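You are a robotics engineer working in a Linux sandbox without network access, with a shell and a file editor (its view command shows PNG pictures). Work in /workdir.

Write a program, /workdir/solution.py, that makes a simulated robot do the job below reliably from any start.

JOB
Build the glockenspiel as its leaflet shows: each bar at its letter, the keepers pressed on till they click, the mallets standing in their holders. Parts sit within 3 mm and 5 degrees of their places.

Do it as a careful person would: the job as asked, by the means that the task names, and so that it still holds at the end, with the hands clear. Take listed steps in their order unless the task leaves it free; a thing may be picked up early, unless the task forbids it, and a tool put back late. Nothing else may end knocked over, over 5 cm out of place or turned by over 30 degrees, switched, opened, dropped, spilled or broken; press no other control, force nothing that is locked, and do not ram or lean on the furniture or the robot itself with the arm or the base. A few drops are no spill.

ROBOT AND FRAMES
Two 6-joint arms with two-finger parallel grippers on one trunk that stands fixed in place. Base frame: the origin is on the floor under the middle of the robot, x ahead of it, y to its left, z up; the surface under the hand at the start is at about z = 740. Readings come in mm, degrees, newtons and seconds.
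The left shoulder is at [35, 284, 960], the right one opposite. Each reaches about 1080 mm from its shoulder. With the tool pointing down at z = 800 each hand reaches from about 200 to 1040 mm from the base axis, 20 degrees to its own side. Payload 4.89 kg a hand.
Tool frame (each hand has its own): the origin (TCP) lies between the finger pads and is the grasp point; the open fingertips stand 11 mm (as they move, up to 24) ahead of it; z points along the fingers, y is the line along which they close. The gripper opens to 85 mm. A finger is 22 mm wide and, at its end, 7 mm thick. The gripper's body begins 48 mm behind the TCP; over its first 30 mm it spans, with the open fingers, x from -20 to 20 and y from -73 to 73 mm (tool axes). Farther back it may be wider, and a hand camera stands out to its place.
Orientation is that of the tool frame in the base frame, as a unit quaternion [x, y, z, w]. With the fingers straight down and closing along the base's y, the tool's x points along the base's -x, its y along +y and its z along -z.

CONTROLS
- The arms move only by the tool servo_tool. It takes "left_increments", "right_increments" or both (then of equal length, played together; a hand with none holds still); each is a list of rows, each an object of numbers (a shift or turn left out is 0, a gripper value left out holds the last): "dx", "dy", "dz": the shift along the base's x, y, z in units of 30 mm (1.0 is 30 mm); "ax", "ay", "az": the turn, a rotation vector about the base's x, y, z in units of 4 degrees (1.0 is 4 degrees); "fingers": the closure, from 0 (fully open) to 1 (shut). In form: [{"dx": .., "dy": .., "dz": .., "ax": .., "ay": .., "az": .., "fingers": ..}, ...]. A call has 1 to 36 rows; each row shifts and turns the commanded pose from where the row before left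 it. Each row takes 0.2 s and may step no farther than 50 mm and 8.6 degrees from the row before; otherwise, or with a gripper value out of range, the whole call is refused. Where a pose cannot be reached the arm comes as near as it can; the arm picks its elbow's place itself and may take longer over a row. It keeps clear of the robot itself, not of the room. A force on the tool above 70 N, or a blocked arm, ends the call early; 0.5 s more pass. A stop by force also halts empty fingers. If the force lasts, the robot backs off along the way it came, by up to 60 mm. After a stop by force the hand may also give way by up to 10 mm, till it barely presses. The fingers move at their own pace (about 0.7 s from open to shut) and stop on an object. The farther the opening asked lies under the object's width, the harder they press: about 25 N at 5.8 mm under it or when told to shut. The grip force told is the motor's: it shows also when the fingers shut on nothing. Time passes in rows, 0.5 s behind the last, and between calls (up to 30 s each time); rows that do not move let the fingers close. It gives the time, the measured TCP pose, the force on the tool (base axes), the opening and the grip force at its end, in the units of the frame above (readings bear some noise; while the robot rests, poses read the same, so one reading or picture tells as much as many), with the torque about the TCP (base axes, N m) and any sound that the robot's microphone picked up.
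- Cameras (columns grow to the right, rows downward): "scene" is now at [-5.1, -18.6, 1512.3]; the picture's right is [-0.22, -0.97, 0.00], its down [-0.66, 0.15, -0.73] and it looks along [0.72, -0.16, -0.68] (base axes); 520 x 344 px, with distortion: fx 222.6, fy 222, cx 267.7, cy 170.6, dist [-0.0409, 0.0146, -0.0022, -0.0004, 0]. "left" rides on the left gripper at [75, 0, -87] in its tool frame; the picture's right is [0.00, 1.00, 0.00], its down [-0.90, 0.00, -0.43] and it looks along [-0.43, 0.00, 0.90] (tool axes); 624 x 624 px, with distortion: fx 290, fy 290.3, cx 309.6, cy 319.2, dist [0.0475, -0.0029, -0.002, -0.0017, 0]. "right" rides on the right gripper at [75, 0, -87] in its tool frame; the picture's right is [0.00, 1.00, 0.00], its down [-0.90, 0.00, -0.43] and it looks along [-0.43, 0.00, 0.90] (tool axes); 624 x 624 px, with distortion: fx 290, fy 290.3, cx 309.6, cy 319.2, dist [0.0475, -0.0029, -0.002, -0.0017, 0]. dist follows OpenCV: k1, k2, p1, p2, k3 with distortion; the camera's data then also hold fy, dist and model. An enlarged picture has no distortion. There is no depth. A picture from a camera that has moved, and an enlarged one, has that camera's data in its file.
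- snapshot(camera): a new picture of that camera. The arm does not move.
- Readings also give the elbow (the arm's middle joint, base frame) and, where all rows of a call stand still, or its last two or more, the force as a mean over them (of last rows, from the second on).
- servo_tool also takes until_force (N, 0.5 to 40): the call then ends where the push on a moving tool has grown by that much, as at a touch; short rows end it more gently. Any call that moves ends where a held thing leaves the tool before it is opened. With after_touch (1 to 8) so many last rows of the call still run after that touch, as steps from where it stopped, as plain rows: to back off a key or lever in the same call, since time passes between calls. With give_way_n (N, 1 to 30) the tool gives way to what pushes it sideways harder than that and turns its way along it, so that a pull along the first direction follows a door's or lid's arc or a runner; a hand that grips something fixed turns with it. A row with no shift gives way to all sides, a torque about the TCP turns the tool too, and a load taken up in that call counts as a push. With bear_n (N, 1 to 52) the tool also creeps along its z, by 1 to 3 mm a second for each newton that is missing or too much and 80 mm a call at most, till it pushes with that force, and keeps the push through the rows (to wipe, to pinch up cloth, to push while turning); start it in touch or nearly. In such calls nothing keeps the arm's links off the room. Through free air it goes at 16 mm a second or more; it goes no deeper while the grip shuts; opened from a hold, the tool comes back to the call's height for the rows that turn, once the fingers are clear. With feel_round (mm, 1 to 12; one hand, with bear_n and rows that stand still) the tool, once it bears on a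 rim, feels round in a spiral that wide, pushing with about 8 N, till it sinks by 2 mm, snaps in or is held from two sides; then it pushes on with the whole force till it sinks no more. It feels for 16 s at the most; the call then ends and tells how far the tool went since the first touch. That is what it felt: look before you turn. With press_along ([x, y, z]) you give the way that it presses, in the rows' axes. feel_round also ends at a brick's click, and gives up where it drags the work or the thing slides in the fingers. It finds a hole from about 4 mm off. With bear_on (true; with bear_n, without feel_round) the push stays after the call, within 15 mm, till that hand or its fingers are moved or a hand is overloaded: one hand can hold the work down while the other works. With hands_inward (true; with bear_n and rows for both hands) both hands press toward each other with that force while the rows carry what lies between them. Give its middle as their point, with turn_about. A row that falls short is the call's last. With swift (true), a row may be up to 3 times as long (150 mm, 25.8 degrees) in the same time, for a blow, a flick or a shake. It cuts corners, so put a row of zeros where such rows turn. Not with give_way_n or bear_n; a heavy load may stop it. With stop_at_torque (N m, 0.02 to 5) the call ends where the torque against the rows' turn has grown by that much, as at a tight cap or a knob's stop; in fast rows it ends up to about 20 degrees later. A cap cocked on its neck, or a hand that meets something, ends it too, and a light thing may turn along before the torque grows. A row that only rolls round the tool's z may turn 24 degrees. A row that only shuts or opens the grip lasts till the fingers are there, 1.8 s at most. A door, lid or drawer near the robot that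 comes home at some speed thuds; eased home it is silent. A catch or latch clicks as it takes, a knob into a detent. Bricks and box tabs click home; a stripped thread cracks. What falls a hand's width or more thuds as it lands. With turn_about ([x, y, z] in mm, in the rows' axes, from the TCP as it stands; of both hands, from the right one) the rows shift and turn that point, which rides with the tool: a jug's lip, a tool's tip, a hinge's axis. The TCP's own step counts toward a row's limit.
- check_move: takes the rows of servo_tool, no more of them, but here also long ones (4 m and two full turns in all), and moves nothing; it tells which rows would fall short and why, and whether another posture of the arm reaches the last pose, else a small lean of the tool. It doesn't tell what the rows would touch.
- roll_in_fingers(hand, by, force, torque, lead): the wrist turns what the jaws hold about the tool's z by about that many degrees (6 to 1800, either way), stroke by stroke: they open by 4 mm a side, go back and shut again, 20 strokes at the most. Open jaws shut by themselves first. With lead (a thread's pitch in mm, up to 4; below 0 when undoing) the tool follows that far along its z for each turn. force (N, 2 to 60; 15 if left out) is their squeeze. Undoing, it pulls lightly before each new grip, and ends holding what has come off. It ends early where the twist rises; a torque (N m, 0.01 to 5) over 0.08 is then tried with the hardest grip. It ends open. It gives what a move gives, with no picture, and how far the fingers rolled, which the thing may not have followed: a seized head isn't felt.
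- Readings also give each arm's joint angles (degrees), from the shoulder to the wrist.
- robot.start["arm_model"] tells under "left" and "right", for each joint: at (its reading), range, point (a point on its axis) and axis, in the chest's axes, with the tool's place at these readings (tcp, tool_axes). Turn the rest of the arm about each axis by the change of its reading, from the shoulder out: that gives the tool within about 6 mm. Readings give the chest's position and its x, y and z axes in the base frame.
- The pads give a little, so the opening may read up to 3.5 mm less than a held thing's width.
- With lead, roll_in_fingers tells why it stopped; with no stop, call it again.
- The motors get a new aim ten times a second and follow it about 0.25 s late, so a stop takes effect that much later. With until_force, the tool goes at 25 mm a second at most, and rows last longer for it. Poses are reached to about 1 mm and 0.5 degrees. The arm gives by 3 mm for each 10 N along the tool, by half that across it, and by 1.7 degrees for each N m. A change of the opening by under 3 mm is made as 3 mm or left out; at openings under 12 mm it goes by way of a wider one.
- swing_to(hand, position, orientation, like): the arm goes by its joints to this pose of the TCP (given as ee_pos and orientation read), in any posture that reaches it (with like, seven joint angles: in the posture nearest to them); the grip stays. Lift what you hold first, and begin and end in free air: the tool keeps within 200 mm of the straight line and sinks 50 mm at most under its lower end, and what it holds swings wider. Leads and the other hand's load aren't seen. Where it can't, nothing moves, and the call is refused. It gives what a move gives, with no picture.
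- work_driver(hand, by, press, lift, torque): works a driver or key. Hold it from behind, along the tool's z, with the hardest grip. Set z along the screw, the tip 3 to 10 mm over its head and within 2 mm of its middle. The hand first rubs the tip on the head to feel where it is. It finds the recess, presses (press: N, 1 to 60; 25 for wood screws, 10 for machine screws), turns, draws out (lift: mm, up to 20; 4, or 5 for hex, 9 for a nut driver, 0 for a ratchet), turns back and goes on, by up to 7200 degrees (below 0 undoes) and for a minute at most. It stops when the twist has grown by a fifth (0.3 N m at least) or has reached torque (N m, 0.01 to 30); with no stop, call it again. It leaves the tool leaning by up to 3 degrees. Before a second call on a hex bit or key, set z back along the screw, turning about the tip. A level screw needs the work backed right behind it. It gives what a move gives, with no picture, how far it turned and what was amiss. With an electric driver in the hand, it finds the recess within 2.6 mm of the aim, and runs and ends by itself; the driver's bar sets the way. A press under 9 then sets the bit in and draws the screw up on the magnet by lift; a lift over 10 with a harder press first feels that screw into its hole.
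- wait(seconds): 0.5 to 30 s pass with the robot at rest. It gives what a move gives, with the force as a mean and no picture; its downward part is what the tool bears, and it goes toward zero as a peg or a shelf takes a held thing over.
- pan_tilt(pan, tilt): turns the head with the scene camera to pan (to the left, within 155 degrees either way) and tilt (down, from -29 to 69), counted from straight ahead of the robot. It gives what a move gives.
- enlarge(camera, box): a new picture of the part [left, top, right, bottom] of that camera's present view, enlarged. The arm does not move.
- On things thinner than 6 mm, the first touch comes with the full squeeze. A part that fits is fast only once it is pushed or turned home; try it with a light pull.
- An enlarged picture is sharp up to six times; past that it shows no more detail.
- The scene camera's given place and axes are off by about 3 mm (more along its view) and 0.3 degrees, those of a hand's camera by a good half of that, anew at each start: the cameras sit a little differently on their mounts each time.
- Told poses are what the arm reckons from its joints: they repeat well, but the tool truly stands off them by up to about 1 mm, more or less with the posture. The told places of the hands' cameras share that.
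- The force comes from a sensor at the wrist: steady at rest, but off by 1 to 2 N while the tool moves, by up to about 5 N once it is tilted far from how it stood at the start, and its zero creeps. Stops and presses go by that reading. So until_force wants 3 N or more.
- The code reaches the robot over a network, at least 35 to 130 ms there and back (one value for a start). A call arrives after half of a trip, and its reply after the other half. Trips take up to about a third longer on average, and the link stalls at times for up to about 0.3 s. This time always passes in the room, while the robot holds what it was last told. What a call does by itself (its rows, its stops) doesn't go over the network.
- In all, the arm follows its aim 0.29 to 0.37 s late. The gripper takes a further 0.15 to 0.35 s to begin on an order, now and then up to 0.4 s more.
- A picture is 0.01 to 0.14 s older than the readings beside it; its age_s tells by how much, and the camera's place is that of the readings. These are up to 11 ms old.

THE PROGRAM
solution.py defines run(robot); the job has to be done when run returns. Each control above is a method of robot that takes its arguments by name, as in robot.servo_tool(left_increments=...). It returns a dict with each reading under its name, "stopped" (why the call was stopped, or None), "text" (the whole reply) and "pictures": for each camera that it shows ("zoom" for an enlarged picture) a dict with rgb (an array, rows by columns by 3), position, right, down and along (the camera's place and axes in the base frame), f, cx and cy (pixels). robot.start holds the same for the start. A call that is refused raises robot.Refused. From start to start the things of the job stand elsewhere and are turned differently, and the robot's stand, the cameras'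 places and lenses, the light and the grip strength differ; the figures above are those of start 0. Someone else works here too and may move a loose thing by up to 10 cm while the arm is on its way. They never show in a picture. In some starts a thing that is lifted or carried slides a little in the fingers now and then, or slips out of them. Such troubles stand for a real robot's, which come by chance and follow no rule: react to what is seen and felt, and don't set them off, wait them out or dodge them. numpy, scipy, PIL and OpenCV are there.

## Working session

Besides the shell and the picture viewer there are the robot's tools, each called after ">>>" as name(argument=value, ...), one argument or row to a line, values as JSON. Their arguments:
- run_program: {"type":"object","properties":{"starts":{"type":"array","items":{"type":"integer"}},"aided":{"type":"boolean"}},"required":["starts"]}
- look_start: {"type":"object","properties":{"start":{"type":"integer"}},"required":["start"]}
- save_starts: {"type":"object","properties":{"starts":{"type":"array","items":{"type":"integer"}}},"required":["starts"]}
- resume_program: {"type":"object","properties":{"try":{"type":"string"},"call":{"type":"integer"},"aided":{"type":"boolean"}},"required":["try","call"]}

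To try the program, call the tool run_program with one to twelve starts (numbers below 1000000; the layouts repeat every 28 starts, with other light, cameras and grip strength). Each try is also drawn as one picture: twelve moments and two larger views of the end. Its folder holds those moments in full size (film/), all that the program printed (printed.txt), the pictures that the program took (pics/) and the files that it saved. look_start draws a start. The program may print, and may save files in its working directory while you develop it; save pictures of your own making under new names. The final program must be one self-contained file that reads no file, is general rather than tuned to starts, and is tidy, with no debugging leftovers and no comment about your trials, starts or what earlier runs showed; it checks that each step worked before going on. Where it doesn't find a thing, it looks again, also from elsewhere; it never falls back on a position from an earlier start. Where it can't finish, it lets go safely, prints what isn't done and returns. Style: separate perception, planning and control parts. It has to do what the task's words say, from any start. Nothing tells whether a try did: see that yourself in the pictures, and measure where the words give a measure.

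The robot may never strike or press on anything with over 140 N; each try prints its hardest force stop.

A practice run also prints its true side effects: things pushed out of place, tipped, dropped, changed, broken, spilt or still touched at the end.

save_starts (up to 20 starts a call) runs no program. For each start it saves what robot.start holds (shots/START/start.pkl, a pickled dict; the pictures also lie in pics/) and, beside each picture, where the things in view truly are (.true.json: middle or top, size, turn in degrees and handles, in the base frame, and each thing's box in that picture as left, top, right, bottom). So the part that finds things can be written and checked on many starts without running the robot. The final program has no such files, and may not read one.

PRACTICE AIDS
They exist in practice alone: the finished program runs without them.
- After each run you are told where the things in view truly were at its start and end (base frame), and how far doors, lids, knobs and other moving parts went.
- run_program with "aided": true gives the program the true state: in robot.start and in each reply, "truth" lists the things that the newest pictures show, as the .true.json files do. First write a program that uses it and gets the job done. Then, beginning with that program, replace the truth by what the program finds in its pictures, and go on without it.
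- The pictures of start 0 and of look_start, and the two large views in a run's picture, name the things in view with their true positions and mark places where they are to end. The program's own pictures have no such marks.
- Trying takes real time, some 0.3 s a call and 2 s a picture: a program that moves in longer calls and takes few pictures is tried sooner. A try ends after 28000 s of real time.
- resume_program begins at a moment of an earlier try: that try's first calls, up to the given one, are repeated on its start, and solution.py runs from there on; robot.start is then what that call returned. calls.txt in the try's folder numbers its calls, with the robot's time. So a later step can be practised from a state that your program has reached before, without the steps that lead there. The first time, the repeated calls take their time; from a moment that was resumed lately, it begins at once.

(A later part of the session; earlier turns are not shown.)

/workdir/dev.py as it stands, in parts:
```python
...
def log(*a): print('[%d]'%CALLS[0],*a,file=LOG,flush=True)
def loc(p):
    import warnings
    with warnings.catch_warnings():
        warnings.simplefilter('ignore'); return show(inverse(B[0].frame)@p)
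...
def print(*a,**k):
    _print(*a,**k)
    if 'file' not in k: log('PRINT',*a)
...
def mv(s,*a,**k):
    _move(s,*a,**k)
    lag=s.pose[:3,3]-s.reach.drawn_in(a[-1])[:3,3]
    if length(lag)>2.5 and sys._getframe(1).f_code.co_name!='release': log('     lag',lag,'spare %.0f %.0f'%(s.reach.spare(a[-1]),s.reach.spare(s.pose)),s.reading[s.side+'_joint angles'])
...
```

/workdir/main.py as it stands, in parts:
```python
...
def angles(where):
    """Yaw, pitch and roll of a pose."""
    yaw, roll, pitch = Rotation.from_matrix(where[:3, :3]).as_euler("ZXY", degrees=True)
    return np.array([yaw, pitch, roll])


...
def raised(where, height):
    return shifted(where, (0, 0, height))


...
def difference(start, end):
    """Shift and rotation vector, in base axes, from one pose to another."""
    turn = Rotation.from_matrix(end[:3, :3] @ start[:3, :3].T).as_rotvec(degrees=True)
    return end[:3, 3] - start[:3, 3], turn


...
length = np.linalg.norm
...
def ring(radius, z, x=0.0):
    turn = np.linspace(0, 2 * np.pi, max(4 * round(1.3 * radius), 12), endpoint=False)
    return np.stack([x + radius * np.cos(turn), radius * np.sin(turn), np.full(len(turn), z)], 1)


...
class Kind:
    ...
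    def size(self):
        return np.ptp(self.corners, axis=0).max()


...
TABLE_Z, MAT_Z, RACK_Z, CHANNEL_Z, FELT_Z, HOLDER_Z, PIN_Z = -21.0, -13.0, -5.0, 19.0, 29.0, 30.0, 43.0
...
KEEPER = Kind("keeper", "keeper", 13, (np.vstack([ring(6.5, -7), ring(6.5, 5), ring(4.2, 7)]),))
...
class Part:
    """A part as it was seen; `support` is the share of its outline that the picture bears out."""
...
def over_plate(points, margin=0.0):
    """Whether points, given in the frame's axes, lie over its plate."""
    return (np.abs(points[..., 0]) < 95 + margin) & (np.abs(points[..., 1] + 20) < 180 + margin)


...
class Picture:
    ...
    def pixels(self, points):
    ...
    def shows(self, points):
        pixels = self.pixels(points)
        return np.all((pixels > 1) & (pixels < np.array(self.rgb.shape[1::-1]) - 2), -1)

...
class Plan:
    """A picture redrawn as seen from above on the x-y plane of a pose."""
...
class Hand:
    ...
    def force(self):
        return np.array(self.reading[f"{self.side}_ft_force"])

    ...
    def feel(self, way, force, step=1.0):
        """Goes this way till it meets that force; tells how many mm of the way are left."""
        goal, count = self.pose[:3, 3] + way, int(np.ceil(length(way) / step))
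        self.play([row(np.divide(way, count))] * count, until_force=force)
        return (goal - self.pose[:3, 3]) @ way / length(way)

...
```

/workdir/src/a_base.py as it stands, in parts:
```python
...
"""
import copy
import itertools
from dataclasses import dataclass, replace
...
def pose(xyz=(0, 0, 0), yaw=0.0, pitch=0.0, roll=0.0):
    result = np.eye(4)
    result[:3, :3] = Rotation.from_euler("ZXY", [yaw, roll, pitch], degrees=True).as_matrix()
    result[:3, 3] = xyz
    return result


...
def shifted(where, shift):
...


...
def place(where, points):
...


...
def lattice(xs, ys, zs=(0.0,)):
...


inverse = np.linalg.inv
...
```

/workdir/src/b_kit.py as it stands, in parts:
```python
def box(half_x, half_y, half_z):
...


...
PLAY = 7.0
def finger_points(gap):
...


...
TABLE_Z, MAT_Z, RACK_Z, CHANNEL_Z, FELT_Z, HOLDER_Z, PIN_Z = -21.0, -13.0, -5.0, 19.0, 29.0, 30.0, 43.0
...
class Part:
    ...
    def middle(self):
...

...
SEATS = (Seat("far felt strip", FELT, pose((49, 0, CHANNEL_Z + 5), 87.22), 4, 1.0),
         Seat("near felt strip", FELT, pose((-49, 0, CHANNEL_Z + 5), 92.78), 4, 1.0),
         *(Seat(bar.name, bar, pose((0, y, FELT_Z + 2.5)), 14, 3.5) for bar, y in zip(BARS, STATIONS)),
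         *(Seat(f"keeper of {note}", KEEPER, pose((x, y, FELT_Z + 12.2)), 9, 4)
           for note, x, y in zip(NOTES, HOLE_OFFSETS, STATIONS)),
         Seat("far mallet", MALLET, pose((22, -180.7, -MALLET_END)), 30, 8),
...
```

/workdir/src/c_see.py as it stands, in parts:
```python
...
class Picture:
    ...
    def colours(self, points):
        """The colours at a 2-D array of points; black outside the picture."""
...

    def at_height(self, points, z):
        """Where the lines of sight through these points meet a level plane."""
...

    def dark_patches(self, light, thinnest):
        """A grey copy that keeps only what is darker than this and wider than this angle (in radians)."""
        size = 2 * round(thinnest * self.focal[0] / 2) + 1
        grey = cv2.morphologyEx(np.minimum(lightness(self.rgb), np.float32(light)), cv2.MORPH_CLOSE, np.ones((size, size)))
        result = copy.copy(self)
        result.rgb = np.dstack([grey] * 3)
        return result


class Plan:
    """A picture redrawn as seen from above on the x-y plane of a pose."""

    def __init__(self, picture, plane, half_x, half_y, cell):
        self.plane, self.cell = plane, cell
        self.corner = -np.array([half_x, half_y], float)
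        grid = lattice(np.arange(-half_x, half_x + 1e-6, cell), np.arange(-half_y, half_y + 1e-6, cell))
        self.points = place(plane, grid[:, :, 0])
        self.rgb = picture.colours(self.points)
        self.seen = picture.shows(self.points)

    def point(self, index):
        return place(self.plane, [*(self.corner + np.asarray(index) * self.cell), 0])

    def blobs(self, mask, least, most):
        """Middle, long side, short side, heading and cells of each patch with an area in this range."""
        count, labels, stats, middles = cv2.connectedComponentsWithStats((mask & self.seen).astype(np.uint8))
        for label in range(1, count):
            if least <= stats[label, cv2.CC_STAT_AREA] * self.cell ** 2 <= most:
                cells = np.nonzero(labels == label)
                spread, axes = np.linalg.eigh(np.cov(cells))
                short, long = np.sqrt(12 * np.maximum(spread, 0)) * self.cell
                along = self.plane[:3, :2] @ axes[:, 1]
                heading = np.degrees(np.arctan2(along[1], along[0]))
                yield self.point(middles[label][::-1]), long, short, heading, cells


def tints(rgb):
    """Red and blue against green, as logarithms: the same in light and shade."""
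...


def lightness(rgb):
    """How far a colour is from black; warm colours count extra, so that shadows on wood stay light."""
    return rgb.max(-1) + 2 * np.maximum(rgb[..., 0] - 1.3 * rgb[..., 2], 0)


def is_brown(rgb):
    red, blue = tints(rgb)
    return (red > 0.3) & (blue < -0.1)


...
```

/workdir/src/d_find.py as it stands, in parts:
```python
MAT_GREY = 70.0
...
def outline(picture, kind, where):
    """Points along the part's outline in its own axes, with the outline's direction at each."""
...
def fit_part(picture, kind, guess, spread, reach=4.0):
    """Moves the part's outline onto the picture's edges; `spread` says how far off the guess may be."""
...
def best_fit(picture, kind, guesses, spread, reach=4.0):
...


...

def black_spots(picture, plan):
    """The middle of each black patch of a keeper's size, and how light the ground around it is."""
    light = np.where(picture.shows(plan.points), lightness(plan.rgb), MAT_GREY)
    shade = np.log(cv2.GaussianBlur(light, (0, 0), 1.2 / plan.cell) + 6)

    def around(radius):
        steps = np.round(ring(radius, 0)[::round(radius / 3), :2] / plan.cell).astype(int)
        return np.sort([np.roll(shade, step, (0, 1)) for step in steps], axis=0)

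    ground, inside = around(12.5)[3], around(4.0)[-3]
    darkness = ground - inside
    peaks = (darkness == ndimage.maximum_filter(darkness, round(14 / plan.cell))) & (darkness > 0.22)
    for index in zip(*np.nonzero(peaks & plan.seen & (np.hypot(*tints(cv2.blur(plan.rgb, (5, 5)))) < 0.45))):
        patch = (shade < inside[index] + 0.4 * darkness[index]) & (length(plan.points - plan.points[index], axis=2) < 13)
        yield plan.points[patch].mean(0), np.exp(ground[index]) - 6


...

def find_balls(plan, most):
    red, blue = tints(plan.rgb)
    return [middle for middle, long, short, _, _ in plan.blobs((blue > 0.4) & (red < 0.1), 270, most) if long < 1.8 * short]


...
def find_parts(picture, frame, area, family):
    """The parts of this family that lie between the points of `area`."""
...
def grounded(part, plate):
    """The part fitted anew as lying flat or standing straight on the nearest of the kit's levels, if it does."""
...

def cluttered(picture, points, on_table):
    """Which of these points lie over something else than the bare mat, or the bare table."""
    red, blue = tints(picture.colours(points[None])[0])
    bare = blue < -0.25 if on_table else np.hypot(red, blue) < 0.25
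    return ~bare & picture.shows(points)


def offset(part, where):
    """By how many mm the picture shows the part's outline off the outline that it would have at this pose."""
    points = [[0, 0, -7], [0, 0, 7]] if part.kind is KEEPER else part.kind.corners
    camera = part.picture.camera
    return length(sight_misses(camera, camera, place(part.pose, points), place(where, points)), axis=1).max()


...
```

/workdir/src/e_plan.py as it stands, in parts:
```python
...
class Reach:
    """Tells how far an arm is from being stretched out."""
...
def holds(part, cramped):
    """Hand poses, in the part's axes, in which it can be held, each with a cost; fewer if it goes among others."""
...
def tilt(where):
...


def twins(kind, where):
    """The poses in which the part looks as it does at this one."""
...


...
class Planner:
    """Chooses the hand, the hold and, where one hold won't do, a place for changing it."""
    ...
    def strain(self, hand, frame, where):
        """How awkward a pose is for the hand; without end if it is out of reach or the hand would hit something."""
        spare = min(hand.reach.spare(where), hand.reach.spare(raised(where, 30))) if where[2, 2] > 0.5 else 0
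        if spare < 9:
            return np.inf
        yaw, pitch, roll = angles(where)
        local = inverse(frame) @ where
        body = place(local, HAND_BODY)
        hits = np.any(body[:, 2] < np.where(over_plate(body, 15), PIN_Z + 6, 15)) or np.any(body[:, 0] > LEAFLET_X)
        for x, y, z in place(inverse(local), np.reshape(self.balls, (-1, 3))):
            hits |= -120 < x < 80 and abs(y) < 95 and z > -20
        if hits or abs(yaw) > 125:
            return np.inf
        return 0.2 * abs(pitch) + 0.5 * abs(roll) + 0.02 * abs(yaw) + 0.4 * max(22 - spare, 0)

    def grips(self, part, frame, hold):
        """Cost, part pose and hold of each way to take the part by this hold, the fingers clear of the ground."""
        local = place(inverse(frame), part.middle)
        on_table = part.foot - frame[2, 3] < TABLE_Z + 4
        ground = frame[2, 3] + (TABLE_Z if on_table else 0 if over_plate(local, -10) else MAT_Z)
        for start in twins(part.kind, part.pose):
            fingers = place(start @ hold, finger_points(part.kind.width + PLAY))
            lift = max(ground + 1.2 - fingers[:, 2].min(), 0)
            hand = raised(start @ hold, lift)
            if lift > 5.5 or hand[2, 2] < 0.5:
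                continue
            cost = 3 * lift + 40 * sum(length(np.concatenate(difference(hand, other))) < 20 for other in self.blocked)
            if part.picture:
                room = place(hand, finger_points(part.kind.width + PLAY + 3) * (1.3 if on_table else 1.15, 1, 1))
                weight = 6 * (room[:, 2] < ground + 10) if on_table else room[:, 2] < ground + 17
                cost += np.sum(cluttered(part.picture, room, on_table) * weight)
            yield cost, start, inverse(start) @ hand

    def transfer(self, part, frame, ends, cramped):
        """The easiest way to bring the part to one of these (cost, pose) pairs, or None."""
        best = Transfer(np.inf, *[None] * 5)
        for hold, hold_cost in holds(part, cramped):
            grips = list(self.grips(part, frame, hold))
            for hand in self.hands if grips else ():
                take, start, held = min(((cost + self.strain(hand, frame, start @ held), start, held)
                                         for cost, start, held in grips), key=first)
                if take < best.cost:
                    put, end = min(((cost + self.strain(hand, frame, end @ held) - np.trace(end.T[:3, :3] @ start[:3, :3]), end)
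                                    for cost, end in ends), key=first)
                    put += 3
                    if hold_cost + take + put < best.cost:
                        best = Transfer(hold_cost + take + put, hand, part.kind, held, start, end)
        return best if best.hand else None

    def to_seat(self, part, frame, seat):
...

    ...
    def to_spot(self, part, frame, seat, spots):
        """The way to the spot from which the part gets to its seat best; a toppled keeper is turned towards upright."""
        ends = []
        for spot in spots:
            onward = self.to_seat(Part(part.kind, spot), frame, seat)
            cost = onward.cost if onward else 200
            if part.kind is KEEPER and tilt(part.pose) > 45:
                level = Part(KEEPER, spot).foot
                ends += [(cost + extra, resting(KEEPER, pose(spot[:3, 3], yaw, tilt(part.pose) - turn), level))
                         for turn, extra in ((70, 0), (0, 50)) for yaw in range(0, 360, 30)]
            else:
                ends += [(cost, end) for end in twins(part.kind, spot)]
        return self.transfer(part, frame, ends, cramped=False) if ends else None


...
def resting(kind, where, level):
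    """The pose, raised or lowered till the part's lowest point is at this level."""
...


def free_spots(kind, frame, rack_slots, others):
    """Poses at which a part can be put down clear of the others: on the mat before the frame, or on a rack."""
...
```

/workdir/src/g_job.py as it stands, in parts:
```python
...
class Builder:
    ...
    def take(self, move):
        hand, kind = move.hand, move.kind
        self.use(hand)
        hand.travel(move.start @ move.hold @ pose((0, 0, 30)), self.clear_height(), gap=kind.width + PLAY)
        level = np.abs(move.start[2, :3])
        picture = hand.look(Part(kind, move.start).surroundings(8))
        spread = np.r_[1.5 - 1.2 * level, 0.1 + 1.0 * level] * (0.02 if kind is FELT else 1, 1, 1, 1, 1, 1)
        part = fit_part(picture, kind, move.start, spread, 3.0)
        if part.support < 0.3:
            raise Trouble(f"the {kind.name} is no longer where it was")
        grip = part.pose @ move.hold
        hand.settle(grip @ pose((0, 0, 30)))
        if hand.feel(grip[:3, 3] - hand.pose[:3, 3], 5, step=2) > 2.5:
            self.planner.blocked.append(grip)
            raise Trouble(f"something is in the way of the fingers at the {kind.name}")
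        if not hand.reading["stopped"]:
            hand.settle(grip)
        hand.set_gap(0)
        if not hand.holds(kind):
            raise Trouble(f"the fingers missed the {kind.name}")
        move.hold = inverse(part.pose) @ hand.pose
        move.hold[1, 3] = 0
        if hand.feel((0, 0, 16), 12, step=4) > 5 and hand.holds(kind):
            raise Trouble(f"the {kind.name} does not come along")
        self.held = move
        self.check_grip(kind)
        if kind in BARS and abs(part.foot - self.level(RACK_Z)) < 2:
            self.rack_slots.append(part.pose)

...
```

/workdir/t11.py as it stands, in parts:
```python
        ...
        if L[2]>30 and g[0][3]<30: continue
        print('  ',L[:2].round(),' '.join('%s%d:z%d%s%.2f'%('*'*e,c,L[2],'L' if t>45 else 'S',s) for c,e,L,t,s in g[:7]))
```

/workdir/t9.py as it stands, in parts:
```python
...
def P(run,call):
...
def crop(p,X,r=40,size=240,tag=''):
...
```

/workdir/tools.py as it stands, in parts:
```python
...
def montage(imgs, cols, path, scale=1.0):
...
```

View /workdir/v/a.png

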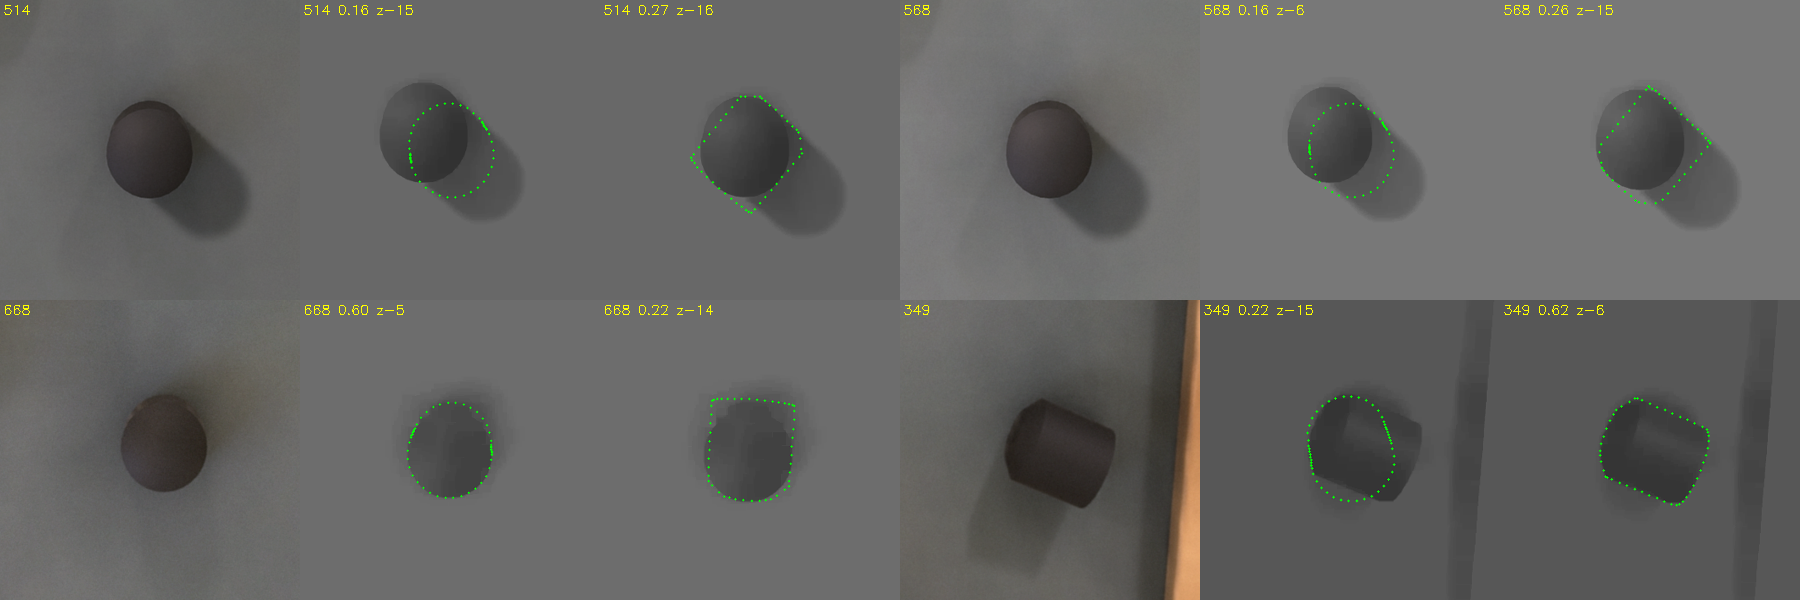

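```bash
cd /workdir && python3 - <<'E'
def sub(f,a,b):
    s=open(f).read(); assert s.count(a)==1,(f,a,s.count(a)); open(f,'w').write(s.replace(a,b))
s=open('src/d_find.py').read()
i=s.index('def black_spots'); j=s.index('def find_balls')
new='''def black_spots(plan):
    """Points amid black patches of about a keeper's size."""
    green = np.where(plan.rgb.any(2), plan.rgb[..., 1], MAT_GREY)
    shade = np.log(cv2.GaussianBlur(green, (0, 0), 1.2 / plan.cell) + 6)

    def around(radius):
        steps = np.round(ring(radius, 0)[::round(radius / 3), :2] / plan.cell).astype(int)
        return np.sort([np.roll(shade, step, (0, 1)) for step in steps], axis=0)

    darkness = around(12.5)[4] - around(4.0)[-3]
    peaks = (darkness == ndimage.maximum_filter(darkness, round(14 / plan.cell))) & (darkness > 0.2)
    return plan.points[peaks & plan.seen & (np.hypot(*tints(cv2.blur(plan.rgb, (5, 5)))) < 0.45)]


def slide_keeper(picture, guess):
    """A keeper at that place near the guess where its outline best has dark within and light without."""
    points, _ = outline(picture, KEEPER, guess)
    shifts = lattice(*[np.arange(-6, 6.1, 0.6)] * 2).reshape(-1, 1, 3)
    inner, outer = (np.log(picture.colours(place(guess, points * scale) + shifts)[..., 1] + 6) for scale in (0.87, 1.13))
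    scores = np.clip((outer - inner) / 0.25, -1, 1).mean(1)
    return Part(KEEPER, shifted(guess, shifts[scores.argmax(), 0]), scores.max())


def fit_keeper(picture, guesses, spread):
    slid = sorted((slide_keeper(picture, guess) for guess in guesses), key=lambda part: -part.support)
    return best_fit(picture, KEEPER, [part.pose for part in slid[:4]], spread, 1.5)


def find_keepers(picture, plan, frame):
    for point in black_spots(plan):
        on_frame = over_plate(place(inverse(frame), point), -10)
        levels = frame[2, 3] + np.array((0, FELT_Z + 5) if on_frame else (MAT_Z, TABLE_Z))
        middles = [picture.at_height(point, level + 7) for level in levels]
        keeper = fit_keeper(picture, [pose(middle) for middle in middles], (2, 2, 2, 2, 2, 0.01))
        if keeper.support < 0.85:
            guesses = [pose(middle, heading, 90) for middle in middles for heading in range(-180, 180, 20)]
            lying = fit_keeper(picture, guesses, (2, 2, 2, 10, 2, 0.01))
            keeper = lying if lying.support > keeper.support + 0.05 else keeper
        if keeper.support > (0.85 if on_frame else 0.6):
            yield keeper


'''
s=s[:i]+new+s[j:]
open('src/d_find.py','w').write(s)
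s=open('src/c_see.py').read()
i=s.index('\n    def dark_patches'); j=s.index('\n\nclass Plan')
s=s[:i]+s[j:]
i=s.index('def lightness'); j=s.index('def is_brown')
s=s[:i]+s[j:]
open('src/c_see.py','w').write(s)
sub('src/a_base.py','import copy\n','')
E
python3 mk.py e0.py; sed -i "s/for c,e,L,t,s in g\[:7\]/for c,e,L,t,s in sorted(g,key=lambda i:(not i[1],i[4]))[:5]/; s/print('  ',L\[:2\].round(),/print('  ',L[:2].round(),len(g),/" t11.py; (python3 t11.py 023_start5 024_start25 024_start5 > /tmp/a.txt &  python3 t11.py 024_start15 023_start8 020_start26 024_start27 023_start12 > /tmp/b.txt; wait); cat /tmp/a.txt /tmp/b.txt | cut -c1-110
```

```text
023_start5 281 pics 0.47s each
   [-191.  216.] 3 *304:z-5S0.93 281:z-6S0.96 283:z-6S0.96
   [-180.  322.] 3 *287:z-5S0.90 282:z-5S0.74 284:z-5S0.87
   [-232.  264.] 1 *325:z-5S0.89
   [-171. -264.] 4 *374:z-5S0.94 370:z-6S0.84 372:z-5S0.89 343:z-11S0.95
   [-225.  358.] 13 *748:z-14L0.70 *534:z-14L0.92 358:z-15S0.63 764:z-15L0.65 583:z-5L0.70
   [-219. -397.] 3 *406:z-13S0.93 *423:z-13S0.95 369:z-15S0.89
   [-186. -379.] 3 *406:z-5S0.96 371:z-6S0.94 369:z-6S0.96
   [-221. -277.] 2 *389:z-5S0.95 370:z-5S0.91
024_start25 220 pics 0.70s each
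   [-222.  240.] 5 *482:z-5S0.91 435:z-6S0.89 343:z-6S0.91 268:z-5S0.92 478:z-6S0.96
   [-201.  120.] 41 *668:z-5S0.78 *526:z-5S0.91 *329:z-5S0.91 *514:z-5S0.93 *575:z-5S0.93
   [-222.  326.] 3 *273:z-5S0.91 *290:z-5S0.95 269:z-5S0.94
   [-203.  295.] 3 *273:z-5S0.96 269:z-5S0.99 271:z-5S0.99
   [-169. -219.] 3 *311:z-5S0.97 306:z-6S0.98 308:z-6S0.99
   [-218. -398.] 2 *396:z-13S0.94 355:z-15S0.99
   [-198. -353.] 3 *379:z-5S0.97 357:z-5S0.99 355:z-6S0.99
   [-223. -276.] 2 *360:z-5S0.95 356:z-5S0.94
   [ 99. 120.] 1 577:z-13L0.62
024_start5 22 pics 0.40s each
   [-190.  216.] 3 *286:z-5S0.95 281:z-5S0.96 283:z-5S0.98
   [-180.  322.] 3 *307:z-5S0.84 282:z-5S0.68 284:z-5S0.81
   [-96. 202.] 3 *349:z-6L0.81 322:z-12L0.83 329:z-6L0.83
   [-225.  357.] 1 328:z-13L0.72
   [-233.  264.] 1 *332:z-5S0.93
   [-159.   61.] 1 *368:z-6L0.86
   [-128.  -98.] 5 *382:z-6L0.83 *410:z-6L0.84 *396:z-6L0.84 *424:z-6L0.85 *438:z-6L0.85
024_start15 103 pics 0.33s each
   [-223.  239.] 2 *324:z-5S0.94 302:z-5S0.95
   [-165.  214.] 3 *307:z-5S0.96 304:z-5S0.96 302:z-6S0.98
   [-233.  361.] 19 *546:z-13S0.89 *572:z-13S0.91 *339:z-13S0.91 *488:z-13S0.92 *503:z-13S0.94
   [-183.  282.] 3 *356:z-5S0.96 303:z-6S0.86 305:z-5S0.94
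   [-205. -217.] 3 *378:z-5S0.97 375:z-6S0.94 373:z-6S0.97
   [-237. -334.] 2 *445:z-5S0.97 405:z-6S0.77
   [-222. -277.] 2 *410:z-5S0.94 406:z-5S0.95
   [-154. -313.] 2 *426:z-5S0.97 407:z-6S0.95
023_start8 206 pics 0.59s each
   [-223.  240.] 5 *428:z-5S0.96 396:z-5S0.94 396:z-5S0.94 375:z-5S0.97 423:z-5S0.97
   [-196.  131.] 5 *401:z-5S0.88 377:z-5S0.96 396:z-5S0.98 375:z-5S0.98 398:z-5S0.98
   [-225.  338.] 12 *769:z-5S0.84 472:z-5S0.86 397:z-4S0.86 699:z-5S0.90 424:z-5S0.93
   [-178.  309.] 3 *380:z-5S0.87 378:z-5S0.97 376:z-5S0.98
   [-160. -222.] 7 *487:z-5S0.93 483:z-5S0.97 485:z-5S0.98 461:z-5S0.98 420:z-5S0.99
   [-147.  283.] 3 *445:z-5S0.97 441:z-5S0.98 443:z-5S0.98
   [-221. -365.] 2 *520:z-5S0.95 482:z-6S0.99
   [-181. -322.] 3 *502:z-5S0.94 482:z-5S0.98 484:z-5S0.98
   [-221. -279.] 6 *626:z-5S0.95 585:z-5S0.97 537:z-5S0.98 483:z-6S0.98 623:z-5S0.99
020_start26 48 pics 0.43s each
   [-203.  290.] 1 *282:z-5S0.94
   [-204.  135.] 1 *303:z-5S0.92
   [-222.  239.] 1 *321:z-5S0.97
   [-184. -234.] 1 *340:z-5S0.97
   [-237. -296.] 1 *360:z-5S0.97
   [-209. -365.] 1 *378:z-5S0.95
   [ 12. 290.] 1 420:z-5L0.61
   [-222.  325.] 1 *422:z-5S0.92
   [-235. -399.] 2 *513:z-14L0.86 469:z-15L0.78
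   [-133. -100.] 1 *528:z-5S0.96
024_start27 29 pics 0.68s each
   [-218.  238.] 2 *295:z-5S0.91 256:z-5S0.98
   [-148.  196.] 3 *279:z-5S0.94 258:z-4S0.97 256:z-5S0.98
   [-236.  348.] 2 *313:z-5S0.94 257:z-6S0.90
   [-178.  280.] 3 *261:z-5S0.91 259:z-6S0.97 257:z-6S0.98
   [-239. -243.] 4 *372:z-5S0.95 368:z-5S0.97 357:z-5S0.98 335:z-6S0.98
   [-161. -220.] 3 *340:z-5S0.97 337:z-5S0.99 335:z-6S0.99
   [-221. -402.] 2 *410:z-14L0.91 367:z-15L0.87
   [-154. -299.] 2 *391:z-5S0.96 370:z-5S0.98
   [-131.  -99.] 1 *430:z-5S0.96
023_start12 92 pics 0.62s each
   [-169.  210.] 11 *524:z-5S0.94 520:z-5S0.84 499:z-5S0.84 282:z-5S0.87 359:z-5S0.90
   [-229.  315.] 2 *328:z-5S0.93 283:z-5S0.94
   [-161.  295.] 3 *287:z-5S0.94 283:z-5S0.80 285:z-5S0.86
   [-229.  268.] 1 *308:z-5S0.92
   [-163. -191.] 5 *372:z-5S0.92 368:z-5S0.85 370:z-5S0.87 345:z-5S0.90 347:z-5S0.92
   [-220. -365.] 2 *424:z-5S0.87 367:z-6S0.83
   [-169. -319.] 3 *407:z-5S0.89 369:z-5S0.90 367:z-5S0.91
   [-205. -263.] 3 *390:z-5S0.89 370:z-5S0.86 368:z-5S0.88
   [93. 76.] 1 514:z-5L0.63
```

```bash
cd /workdir && python3 - <<'E'
def sub(f,a,b):
    s=open(f).read(); assert s.count(a)==1,(f,a,s.count(a)); open(f,'w').write(s.replace(a,b))
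s=open('src/d_find.py').read()
i=s.index('def cluttered'); j=s.index('def offset')
s=s[:i]+'''def cluttered(picture, points):
    """Which of these points lie over something else than the bare mat."""
    return (np.hypot(*tints(picture.colours(points[None])[0])) > 0.25) & picture.shows(points)


def over_board(part, points, level):
    """Which of these points, around a part on the table, lie over the board with the mat or over its rim."""
    picture = part.picture
    probes = points[:, None] * (1, 1, 0) + ring(4.5, level)
    local = place(inverse(part.pose), picture.at_height(probes, part.middle[2]))
    beside = np.any(np.abs(local) > np.abs(part.kind.corners).max(0) + 2, axis=2)
    grey = tints(picture.colours(probes))[1] > -0.25
    return (grey & beside & picture.shows(probes)).mean(1) > 0.08


'''+s[j:]
open('src/d_find.py','w').write(s)
p='src/e_plan.py'
s=open(p).read()
i=s.index('    def grips'); j=s.index('    def transfer')
s=s[:i]+'''    def grips(self, part, frame, hold, cramped):
        """Cost, part pose and hold of each way to take the part by this hold, the fingers clear of the ground."""
        plate = frame[2, 3]
        on_table = part.foot < plate + TABLE_Z + 4
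        ground = plate + (0 if over_plate(place(inverse(frame), part.middle), -10) else MAT_Z)
        most_lift = 5.5 if part.kind is not KEEPER else 3 if cramped else 8
        for start in twins(part.kind, part.pose):
            if (start @ hold)[2, 2] < 0.5:
                continue
            fingers = place(start @ hold, finger_points(part.kind.width + PLAY))
            if on_table:
                ground = plate + np.where(over_board(part, fingers, plate + MAT_Z), MAT_Z, TABLE_Z)
            lift = max((ground + 1.2 - fingers[:, 2]).max(), 0)
            hand = raised(start @ hold, lift)
            cost = 3 * lift + 40 * sum(length(np.concatenate(difference(hand, other))) < 20 for other in self.blocked)
            if part.picture and not on_table:
                room = place(hand, finger_points(part.kind.width + PLAY + 3) * (1.15, 1, 1))
                cost += np.sum(cluttered(part.picture, room) & (room[:, 2] < ground + 17))
            if lift <= most_lift:
                yield cost, start, inverse(start) @ hand

'''+s[j:]
open(p,'w').write(s)
sub(p,'list(self.grips(part, frame, hold))','list(self.grips(part, frame, hold, cramped))')
sub(p,'np.any(body[:, 2] < np.where(over_plate(body, 15), PIN_Z + 6, 15))','np.any(body[:, 2] < skyline(body))')
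sub(p,'''                level = Part(KEEPER, spot).foot
                ends += [(cost + extra, resting(KEEPER, pose(spot[:3, 3], yaw, tilt(part.pose) - turn), level))
                         for turn, extra in ((70, 0), (0, 50)) for yaw in range(0, 360, 30)]
''','''                ways = [(0, yaw, tilt(part.pose) - 70) for yaw in range(0, 360, 30)]
                ways += [(50, yaw, tilt(part.pose)) for yaw in (120, 180, 240)]
                ends += [(cost + extra, resting(KEEPER, pose(spot[:3, 3], yaw, pitch), Part(KEEPER, spot).foot))
                         for extra, yaw, pitch in ways]
''')
s=open('src/b_kit.py').read()
s+='''

def skyline(points):
    """The height that the hand's body has to keep at these points, given in the frame's axes."""
    across = np.where(over_plate(points, 10), np.abs(points[:, 0]), np.inf)
    return np.select([across < 65, across < 95], [PIN_Z + 10, FELT_Z + 10], 15)
'''
open('src/b_kit.py','w').write(s)
sub('src/g_job.py','''        if hand.feel((0, 0, 16), 12, step=4) > 5 and hand.holds(kind):
''','''        hand.feel((0, 0, 16), 12, step=4)
        if hand.force[2] < -10:
''')
E
python3 mk.py e0.py
cat > t14.py <<'E'
from t9 import *
import time,warnings
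warnings.simplefilter('ignore')
np.set_printoptions(precision=0,suppress=True,linewidth=200)
class H: pass
for a in sys.argv[1:]:
    if '_start' in a:
        run=a; st=pickle.load(open(f'runs/{run}/start.pkl','rb')); hands=[]
        for s in ('right','left'):
            h=H(); h.side=s; h.reach=m.Reach(st['arm_model'][s],np.array(st['chest position'])); hands.append(h)
        pl=m.Planner(hands); continue
    c,x,y=map(int,a.split(','))
    p=P(run,c); X=m.place(p.frame,(x,y,-10)); loc=lambda w:np.r_[m.place(m.inverse(p.frame),w[:3,3]),m.angles(m.inverse(p.frame)@w)]
    q=m.grounded(min(m.find_parts(p,p.frame,m.box(31,31,0)+X,'keeper'),key=lambda q:m.length(q.middle-X)),p.frame[2,3])
    t=time.time(); seat=m.SEATS[17]; mv=pl.to_seat(q,p.frame,seat); what='seat'
    if not mv: mv=pl.to_spot(q,p.frame,seat,m.free_spots(m.KEEPER,p.frame,[],[])); what='spot'
    print(run,c,loc(q.pose),'%.2f'%q.support,what,mv and (mv.hand.side,round(mv.cost),loc(mv.start@mv.hold),loc(mv.end@mv.hold),loc(mv.end)[3:5]),'%.1fs'%(time.time()-t))
E
python3 t14.py 023_start5 534,-226,355 748,-226,355 423,-219,-397 024_start5 349,-95,203 368,-158,60 382,-128,-97 024_start15 339,-231,357 488,-231,357 024_start27 410,-221,-402 020_start26 513,-235,-400 023_start2 335,-236,360 023_start11 475,-207,-409 024_start25 396,-218,-398
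```

```text
023_start5 534 [-226.  358.  -14.   90.   90.    0.] 0.92 spot ('left', 24, array([-226.,  356.,  -13.,   90.,   35.,    0.]), array([-131.,   59.,   -6.,   30.,  -35.,    0.]), array([30., 20.])) 0.6s
023_start5 748 [-226.  355.   -7.  -90.   90.    0.] 0.56 spot ('right', 90, array([-226.,  357.,   -6.,  -90.,   35.,    0.]), array([-131.,  -99.,   -6.,  -30.,  -35.,    0.]), array([-30.,  20.])) 0.6s
023_start5 423 [-219. -396.  -14.    0.    0.    0.] 0.95 spot ('right', 23, array([-219., -396.,  -12.,    0.,    0.,    0.]), array([-130., -100.,   -4.,   -0.,    0.,    0.]), array([-0.,  0.])) 0.8s
024_start5 349 [ -96.  204.   -6. -114.   90.    0.] 0.81 spot ('left', 64, array([-96., 204., -10., -24.,  -0.,  -0.]), array([-160.,   60.,  -10.,  -30.,    0.,    0.]), array([-120.,   90.])) 0.5s
024_start5 368 [-159.   61.   -6.  -88.   90.    0.] 0.86 spot ('right', 24, array([-159.,   63.,   -5.,  -88.,   35.,    0.]), array([-131.,  -99.,   -6.,  -30.,  -35.,   -0.]), array([-30.,  20.])) 0.6s
024_start5 382 [-128.  -98.   -6.  -91.   90.   -0.] 0.83 spot ('right', 24, array([-128.,  -96.,   -5.,  -91.,   35.,   -0.]), array([-131.,  -99.,   -6.,  -30.,  -35.,    0.]), array([-30.,  20.])) 0.6s
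024_start15 339 [-233.  360.  -14.    0.    0.   -0.] 0.91 seat ('right', 19, array([-233.,  364.,  -12.,   90.,  -25.,    0.]), array([  33., -130.,   43.,   60.,  -25.,    0.]), array([60.,  0.])) 0.1s
024_start15 488 [-231.  358.  -14.    0.    0.   -0.] 0.92 spot ('left', 18, array([-231.,  354.,  -14.,  -90.,  -25.,   -0.]), array([-128.,  -23.,   -6.,  -60.,  -25.,    0.]), array([-60.,   0.])) 1.0s
024_start27 410 [-221. -401.  -14.  -91.   90.   -0.] 0.91 spot ('right', 43, array([-221., -399.,   -6.,  -91.,   35.,   -0.]), array([-138.,  -96.,   -3.,  -30.,  -35.,    0.]), array([-30.,  20.])) 0.5s
020_start26 513 [-235. -400.  -14.  -92.   90.    0.] 0.86 spot ('right', 47, array([-235., -398.,   -6.,  -92.,   35.,    0.]), array([-138.,  -96.,   -3.,  -30.,  -35.,    0.]), array([-30.,  20.])) 0.6s
023_start2 335 [-237.  360.  -15.   91.   90.   -0.] 0.83 spot ('left', 20, array([-237.,  358.,  -14.,   91.,   35.,   -0.]), array([-131., -101.,   -6.,   31.,  -35.,    0.]), array([31., 20.])) 0.6s
023_start11 475 [-206. -409.  -14.  -88.   90.    0.] 0.82 spot ('right', 47, array([-206., -407.,   -6.,  -88.,   35.,    0.]), array([-138.,  -96.,   -3.,  -28.,  -35.,    0.]), array([-28.,  20.])) 0.6s
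024_start25 396 [-219. -398.  -14.   -1.    0.   -0.] 0.94 spot ('right', 19, array([-219., -398.,  -12.,   -1.,    0.,   -0.]), array([-130., -100.,   -4.,   -0.,    0.,    0.]), array([-0.,  0.])) 0.7s
```

```bash
cd /workdir && cat > t15.py <<'E'
from t9 import *
import warnings
warnings.simplefilter('ignore')
ims=[]
for a in sys.argv[1:]:
    if '_start' in a: run=a; continue
    c,x,y=map(int,a.split(','))
    p=P(run,c); X=m.place(p.frame,(x,y,-10))
    q=m.grounded(min(m.find_parts(p,p.frame,m.box(31,31,0)+X,'keeper'),key=lambda q:m.length(q.middle-X)),p.frame[2,3])
    G=(m.lattice(np.arange(-24,25,3),np.arange(-24,25,3)).reshape(-1,3)+X*(1,1,0))+(0,0,p.frame[2,3]-13); b=m.over_board(q,G,p.frame[2,3]-13)
    im=np.clip(p.rgb*1.2,0,255).astype(np.uint8).copy()
    print(c,np.percentile(m.tints(p.colours(G[None]))[1],(5,25,50,75,95)).round(2),np.percentile(m.tints(p.colours(G[None]))[0],(5,25,50,75,95)).round(2))
    for u in p.pixels(G[b]): cv2.circle(im,(int(u[0]),int(u[1])),2,(255,0,0),-1)
    for u in p.pixels(m.place(q.pose,m.outline(p,q.kind,q.pose)[0])): cv2.circle(im,(int(round(u[0])),int(round(u[1]))),1,(0,255,0),-1)
    p.rgb=im/1.3; ims.append(crop(p,X,30,360,str(c)))
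montage(ims,5,'v/a.png')
E
python3 t15.py 023_start5 748,-226,355 024_start15 488,-231,357 024_start27 410,-221,-402 020_start26 513,-235,-400 023_start11 475,-207,-409
```

```text
748 [-0.38 -0.32 -0.28 -0.01  0.02] [-0.01  0.01  0.29  0.32  0.34]
488 [-0.4  -0.35 -0.31 -0.03  0.01] [-0.02  0.01  0.3   0.32  0.34]
410 [-0.29 -0.22 -0.19  0.03  0.05] [-0.04  0.04  0.22  0.24  0.28]
513 [-0.25 -0.2  -0.17  0.05  0.07] [-0.03  0.04  0.22  0.25  0.29]
475 [-0.26 -0.23 -0.2   0.04  0.05] [-0.03 -0.    0.24  0.26  0.29]
```

View /workdir/v/a.png

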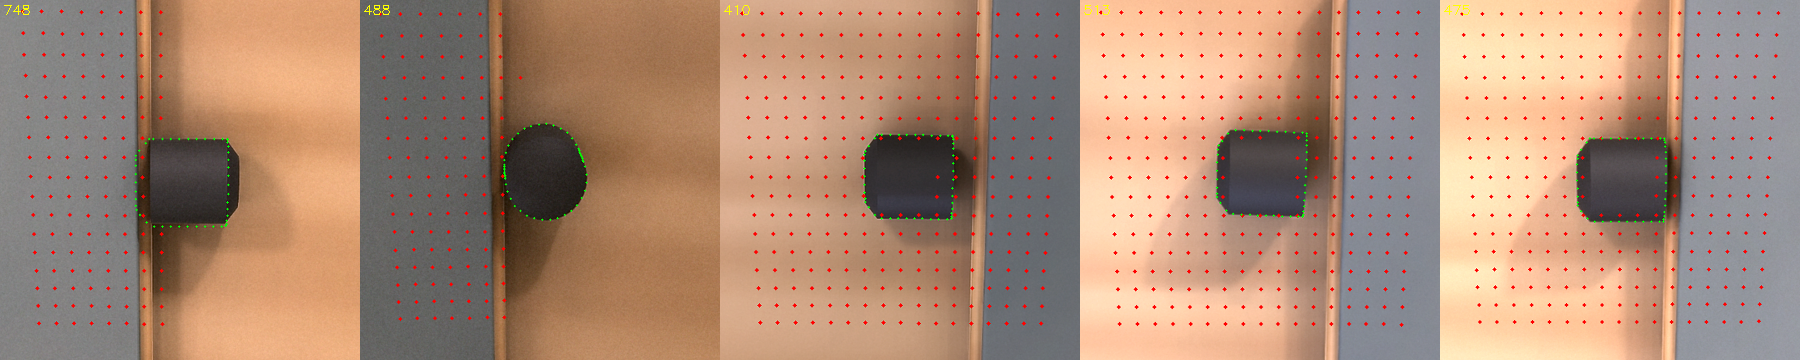

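```bash
cd /workdir && python3 - <<'E'
def sub(f,a,b):
    s=open(f).read(); assert s.count(a)==1,(f,a,s.count(a)); open(f,'w').write(s.replace(a,b))
sub('src/d_find.py','''    grey = tints(picture.colours(probes))[1] > -0.25
''','''    grey = np.subtract(*tints(picture.colours(probes))) < 0.18
''')
E
python3 mk.py e0.py; cat > t16.py <<'E'
from t9 import *
import warnings
warnings.simplefilter('ignore')
np.set_printoptions(precision=1,suppress=True,linewidth=200)
p=P('023_start5',748); X=m.place(p.frame,(-226,355,-10)); loc=lambda w:np.r_[m.place(m.inverse(p.frame),w[:3,3]),m.angles(m.inverse(p.frame)@w)[0]]
plan=m.Plan(p,m.pose(X),31,31,0.4)
for pt in m.black_spots(plan):
    print(loc(m.pose(pt)))
    S=sorted((m.slide_keeper(p,m.pose(p.at_height(pt,p.frame[2,3]+z+7),h,90)) for z in (-13,-21) for h in range(-180,180,20)),key=lambda q:-q.support)
    for q in S[:8]:
        f=m.fit_part(p,m.KEEPER,q.pose,(2,2,2,10,2,.01),1.5); print(loc(q.pose),'%.2f'%q.support,loc(f.pose),'%.2f'%f.support)
E
python3 t16.py
```

```text
[-222.6  357.6  -10.     0.2]
[-226.2  356.3   -6.   100.2] 0.88 [-226.5  356.7   -5.9   98.3] 0.43
[-226.2  355.7   -6.   -99.8] 0.87 [-225.8  355.2  -10.3  -89.8] 0.79
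[-226.2  355.7   -6.    80.2] 0.85 [-226.8  356.4   -4.1   80.1] 0.42
[-226.2  356.3   -6.   -79.8] 0.79 [-225.7  355.2  -10.4  -89.8] 0.79
[-225.   354.1  -14.     0.2] 0.74 [-224.4  354.5  -13.3    0.4] 0.49
[-225.6  355.7   -6.  -119.8] 0.73 [-225.   355.8   -6.2 -110.3] 0.27
[-225.6  354.5   -6.  -179.8] 0.72 [-225.5  354.8   -4.1  179.9] 0.47
[-225.6  355.9  -14.   -99.8] 0.71 [-225.4  355.3  -12.8  -89.9] 0.82
```

```bash
cd /workdir && python3 - <<'E'
s=open('src/d_find.py').read()
i=s.index('def slide_keeper'); j=s.index('def find_balls')
new='''def slide_keeper(picture, guess, reach, band):
    """A keeper at that place near the guess where it is most plainly dark within its outline and light without."""
    points, _ = outline(picture, KEEPER, guess)
    shifts = lattice(*[np.linspace(-reach, reach, 21)] * 2).reshape(-1, 1, 3)
    inner, outer = (np.log(picture.colours(place(guess, points * (1 + side)) + shifts)[..., 1] + 6) for side in (-band, band))
    scores = np.clip((outer - inner) / 0.25, -1, 1).mean(1)
    return Part(KEEPER, shifted(guess, shifts[scores.argmax(), 0]), scores.max())


def fit_keeper(picture, middles, turns):
    """The best fit of a keeper about one of these points, with one of these pairs of yaw and pitch."""
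    fits = []
    for middle in middles:
        slid = sorted((slide_keeper(picture, pose(middle, *turn), 6, 0.13) for turn in turns), key=lambda part: part.support)
        fits += [fit_part(picture, KEEPER, part.pose, (1, 2, 2, 10, 2, 0.01) if len(turns) > 1 else (2, 2, 2, 2, 2, 0.01), 2.0) for part in slid[-4:]]
    return max(fits, key=lambda part: part.support + slide_keeper(picture, part.pose, 0, 0.06).support)


def find_keepers(picture, plan, frame):
    for point in black_spots(plan):
        on_frame = over_plate(place(inverse(frame), point), -10)
        levels = frame[2, 3] + np.array((0, FELT_Z + 5) if on_frame else (MAT_Z, TABLE_Z))
        middles = [picture.at_height(point, level + 7) for level in levels]
        keeper = fit_keeper(picture, middles, [(0, 0)])
        if keeper.support < 0.85:
            lying = fit_keeper(picture, middles, [(heading, 90) for heading in range(-180, 180, 20)])
            keeper = lying if lying.support > keeper.support + 0.05 else keeper
        if keeper.support > (0.85 if on_frame else 0.6):
            yield keeper


'''
s=s[:i]+new+s[j:]
open('src/d_find.py','w').write(s)
E
python3 mk.py e0.py; python3 t14.py 023_start5 534,-226,355 748,-226,355 968,-226,355 1020,-226,355 1178,-226,355 423,-219,-397 024_start5 349,-95,203 368,-158,60 382,-128,-97 024_start15 339,-231,357 488,-231,357 024_start27 410,-221,-402 020_start26 513,-235,-400 023_start2 335,-236,360 023_start11 475,-207,-409 024_start25 396,-218,-398 | sed -E 's/array//g; s/ +/ /g; s/\.,/,/g; s/\. / /g'
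```

```text
023_start5 534 [-226 358 -14 90 90 0.] 0.92 spot ('left', 24, ([-226, 356, -13, 90, 35, 0.]), ([-131, 59, -6, 30, -35, 0.]), ([30, 20.])) 0.8sTraceback (most recent call last):
  File "/workdir/t14.py", line 14, in <module>
    q=m.grounded(min(m.find_parts(p,p.frame,m.box(31,31,0)+X,'keeper'),key=lambda q:m.length(q.middle-X)),p.frame[2,3])
                 ~~~^^^^^^^^^^^^^^^^^^^^^^^^^^^^^^^^^^^^^^^^^^^^^^^^^^^^^^^^^^^^^^^^^^^^^^^^^^^^^^^^^^^^^
ValueError: min() iterable argument is empty
```

```bash
cd /workdir && cat > t16.py <<'E'
from t9 import *
import warnings
warnings.simplefilter('ignore')
np.set_printoptions(precision=1,suppress=True,linewidth=200)
for c in (534,748):
  p=P('023_start5',c); X=m.place(p.frame,(-226,355,-10)); loc=lambda w:np.r_[m.place(m.inverse(p.frame),w[:3,3]),m.angles(m.inverse(p.frame)@w)[0]]
  print(c,p.eye,p.frame[:3,3])
  for h in (80,90,100,-90):
    q=m.slide_keeper(p,m.pose(p.at_height(X,p.frame[2,3]-14),h,90),6,0.13)
    f=m.fit_part(p,m.KEEPER,q.pose,(1,2,2,10,2,.01),2); print(loc(q.pose),'%.2f'%q.support,loc(f.pose),'%.2f %.2f'%(f.support,m.slide_keeper(p,f.pose,0,0.06).support))
E
python3 t16.py
```

```text
534 [691.9 211.7 926.9] [ 941.8 -145.1  761.1]
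[-226.6  356.8  -14.    80.3] 0.69 [-226.5  358.   -13.8   90.2] 0.93 0.52
[-226.   357.4  -14.    90.3] 0.76 [-226.5  358.   -13.8   90.3] 0.94 0.53
[-226.6  357.4  -14.   100.3] 0.74 [-226.5  358.   -13.8   90.3] 0.94 0.53
[-226.6  356.8  -14.   -89.7] 0.74 [-226.5  357.8  -14.1  -90.1] 0.68 0.38
748 [692.5 210.9 926.6] [ 940.7 -144.9  760.4]
[-225.5  356.2  -14.    80.2] 0.69 [-225.3  357.3  -13.7   90.2] 0.95 0.53
[-225.5  354.4  -14.    90.2] 0.76 [-225.4  355.4  -13.1   90. ] 0.73 0.43
[-225.5  356.8  -14.   100.2] 0.72 [-225.3  357.3  -13.7   90.2] 0.95 0.53
[-225.5  356.2  -14.   -89.8] 0.78 [-225.3  357.2  -14.   -90. ] 0.70 0.35
```

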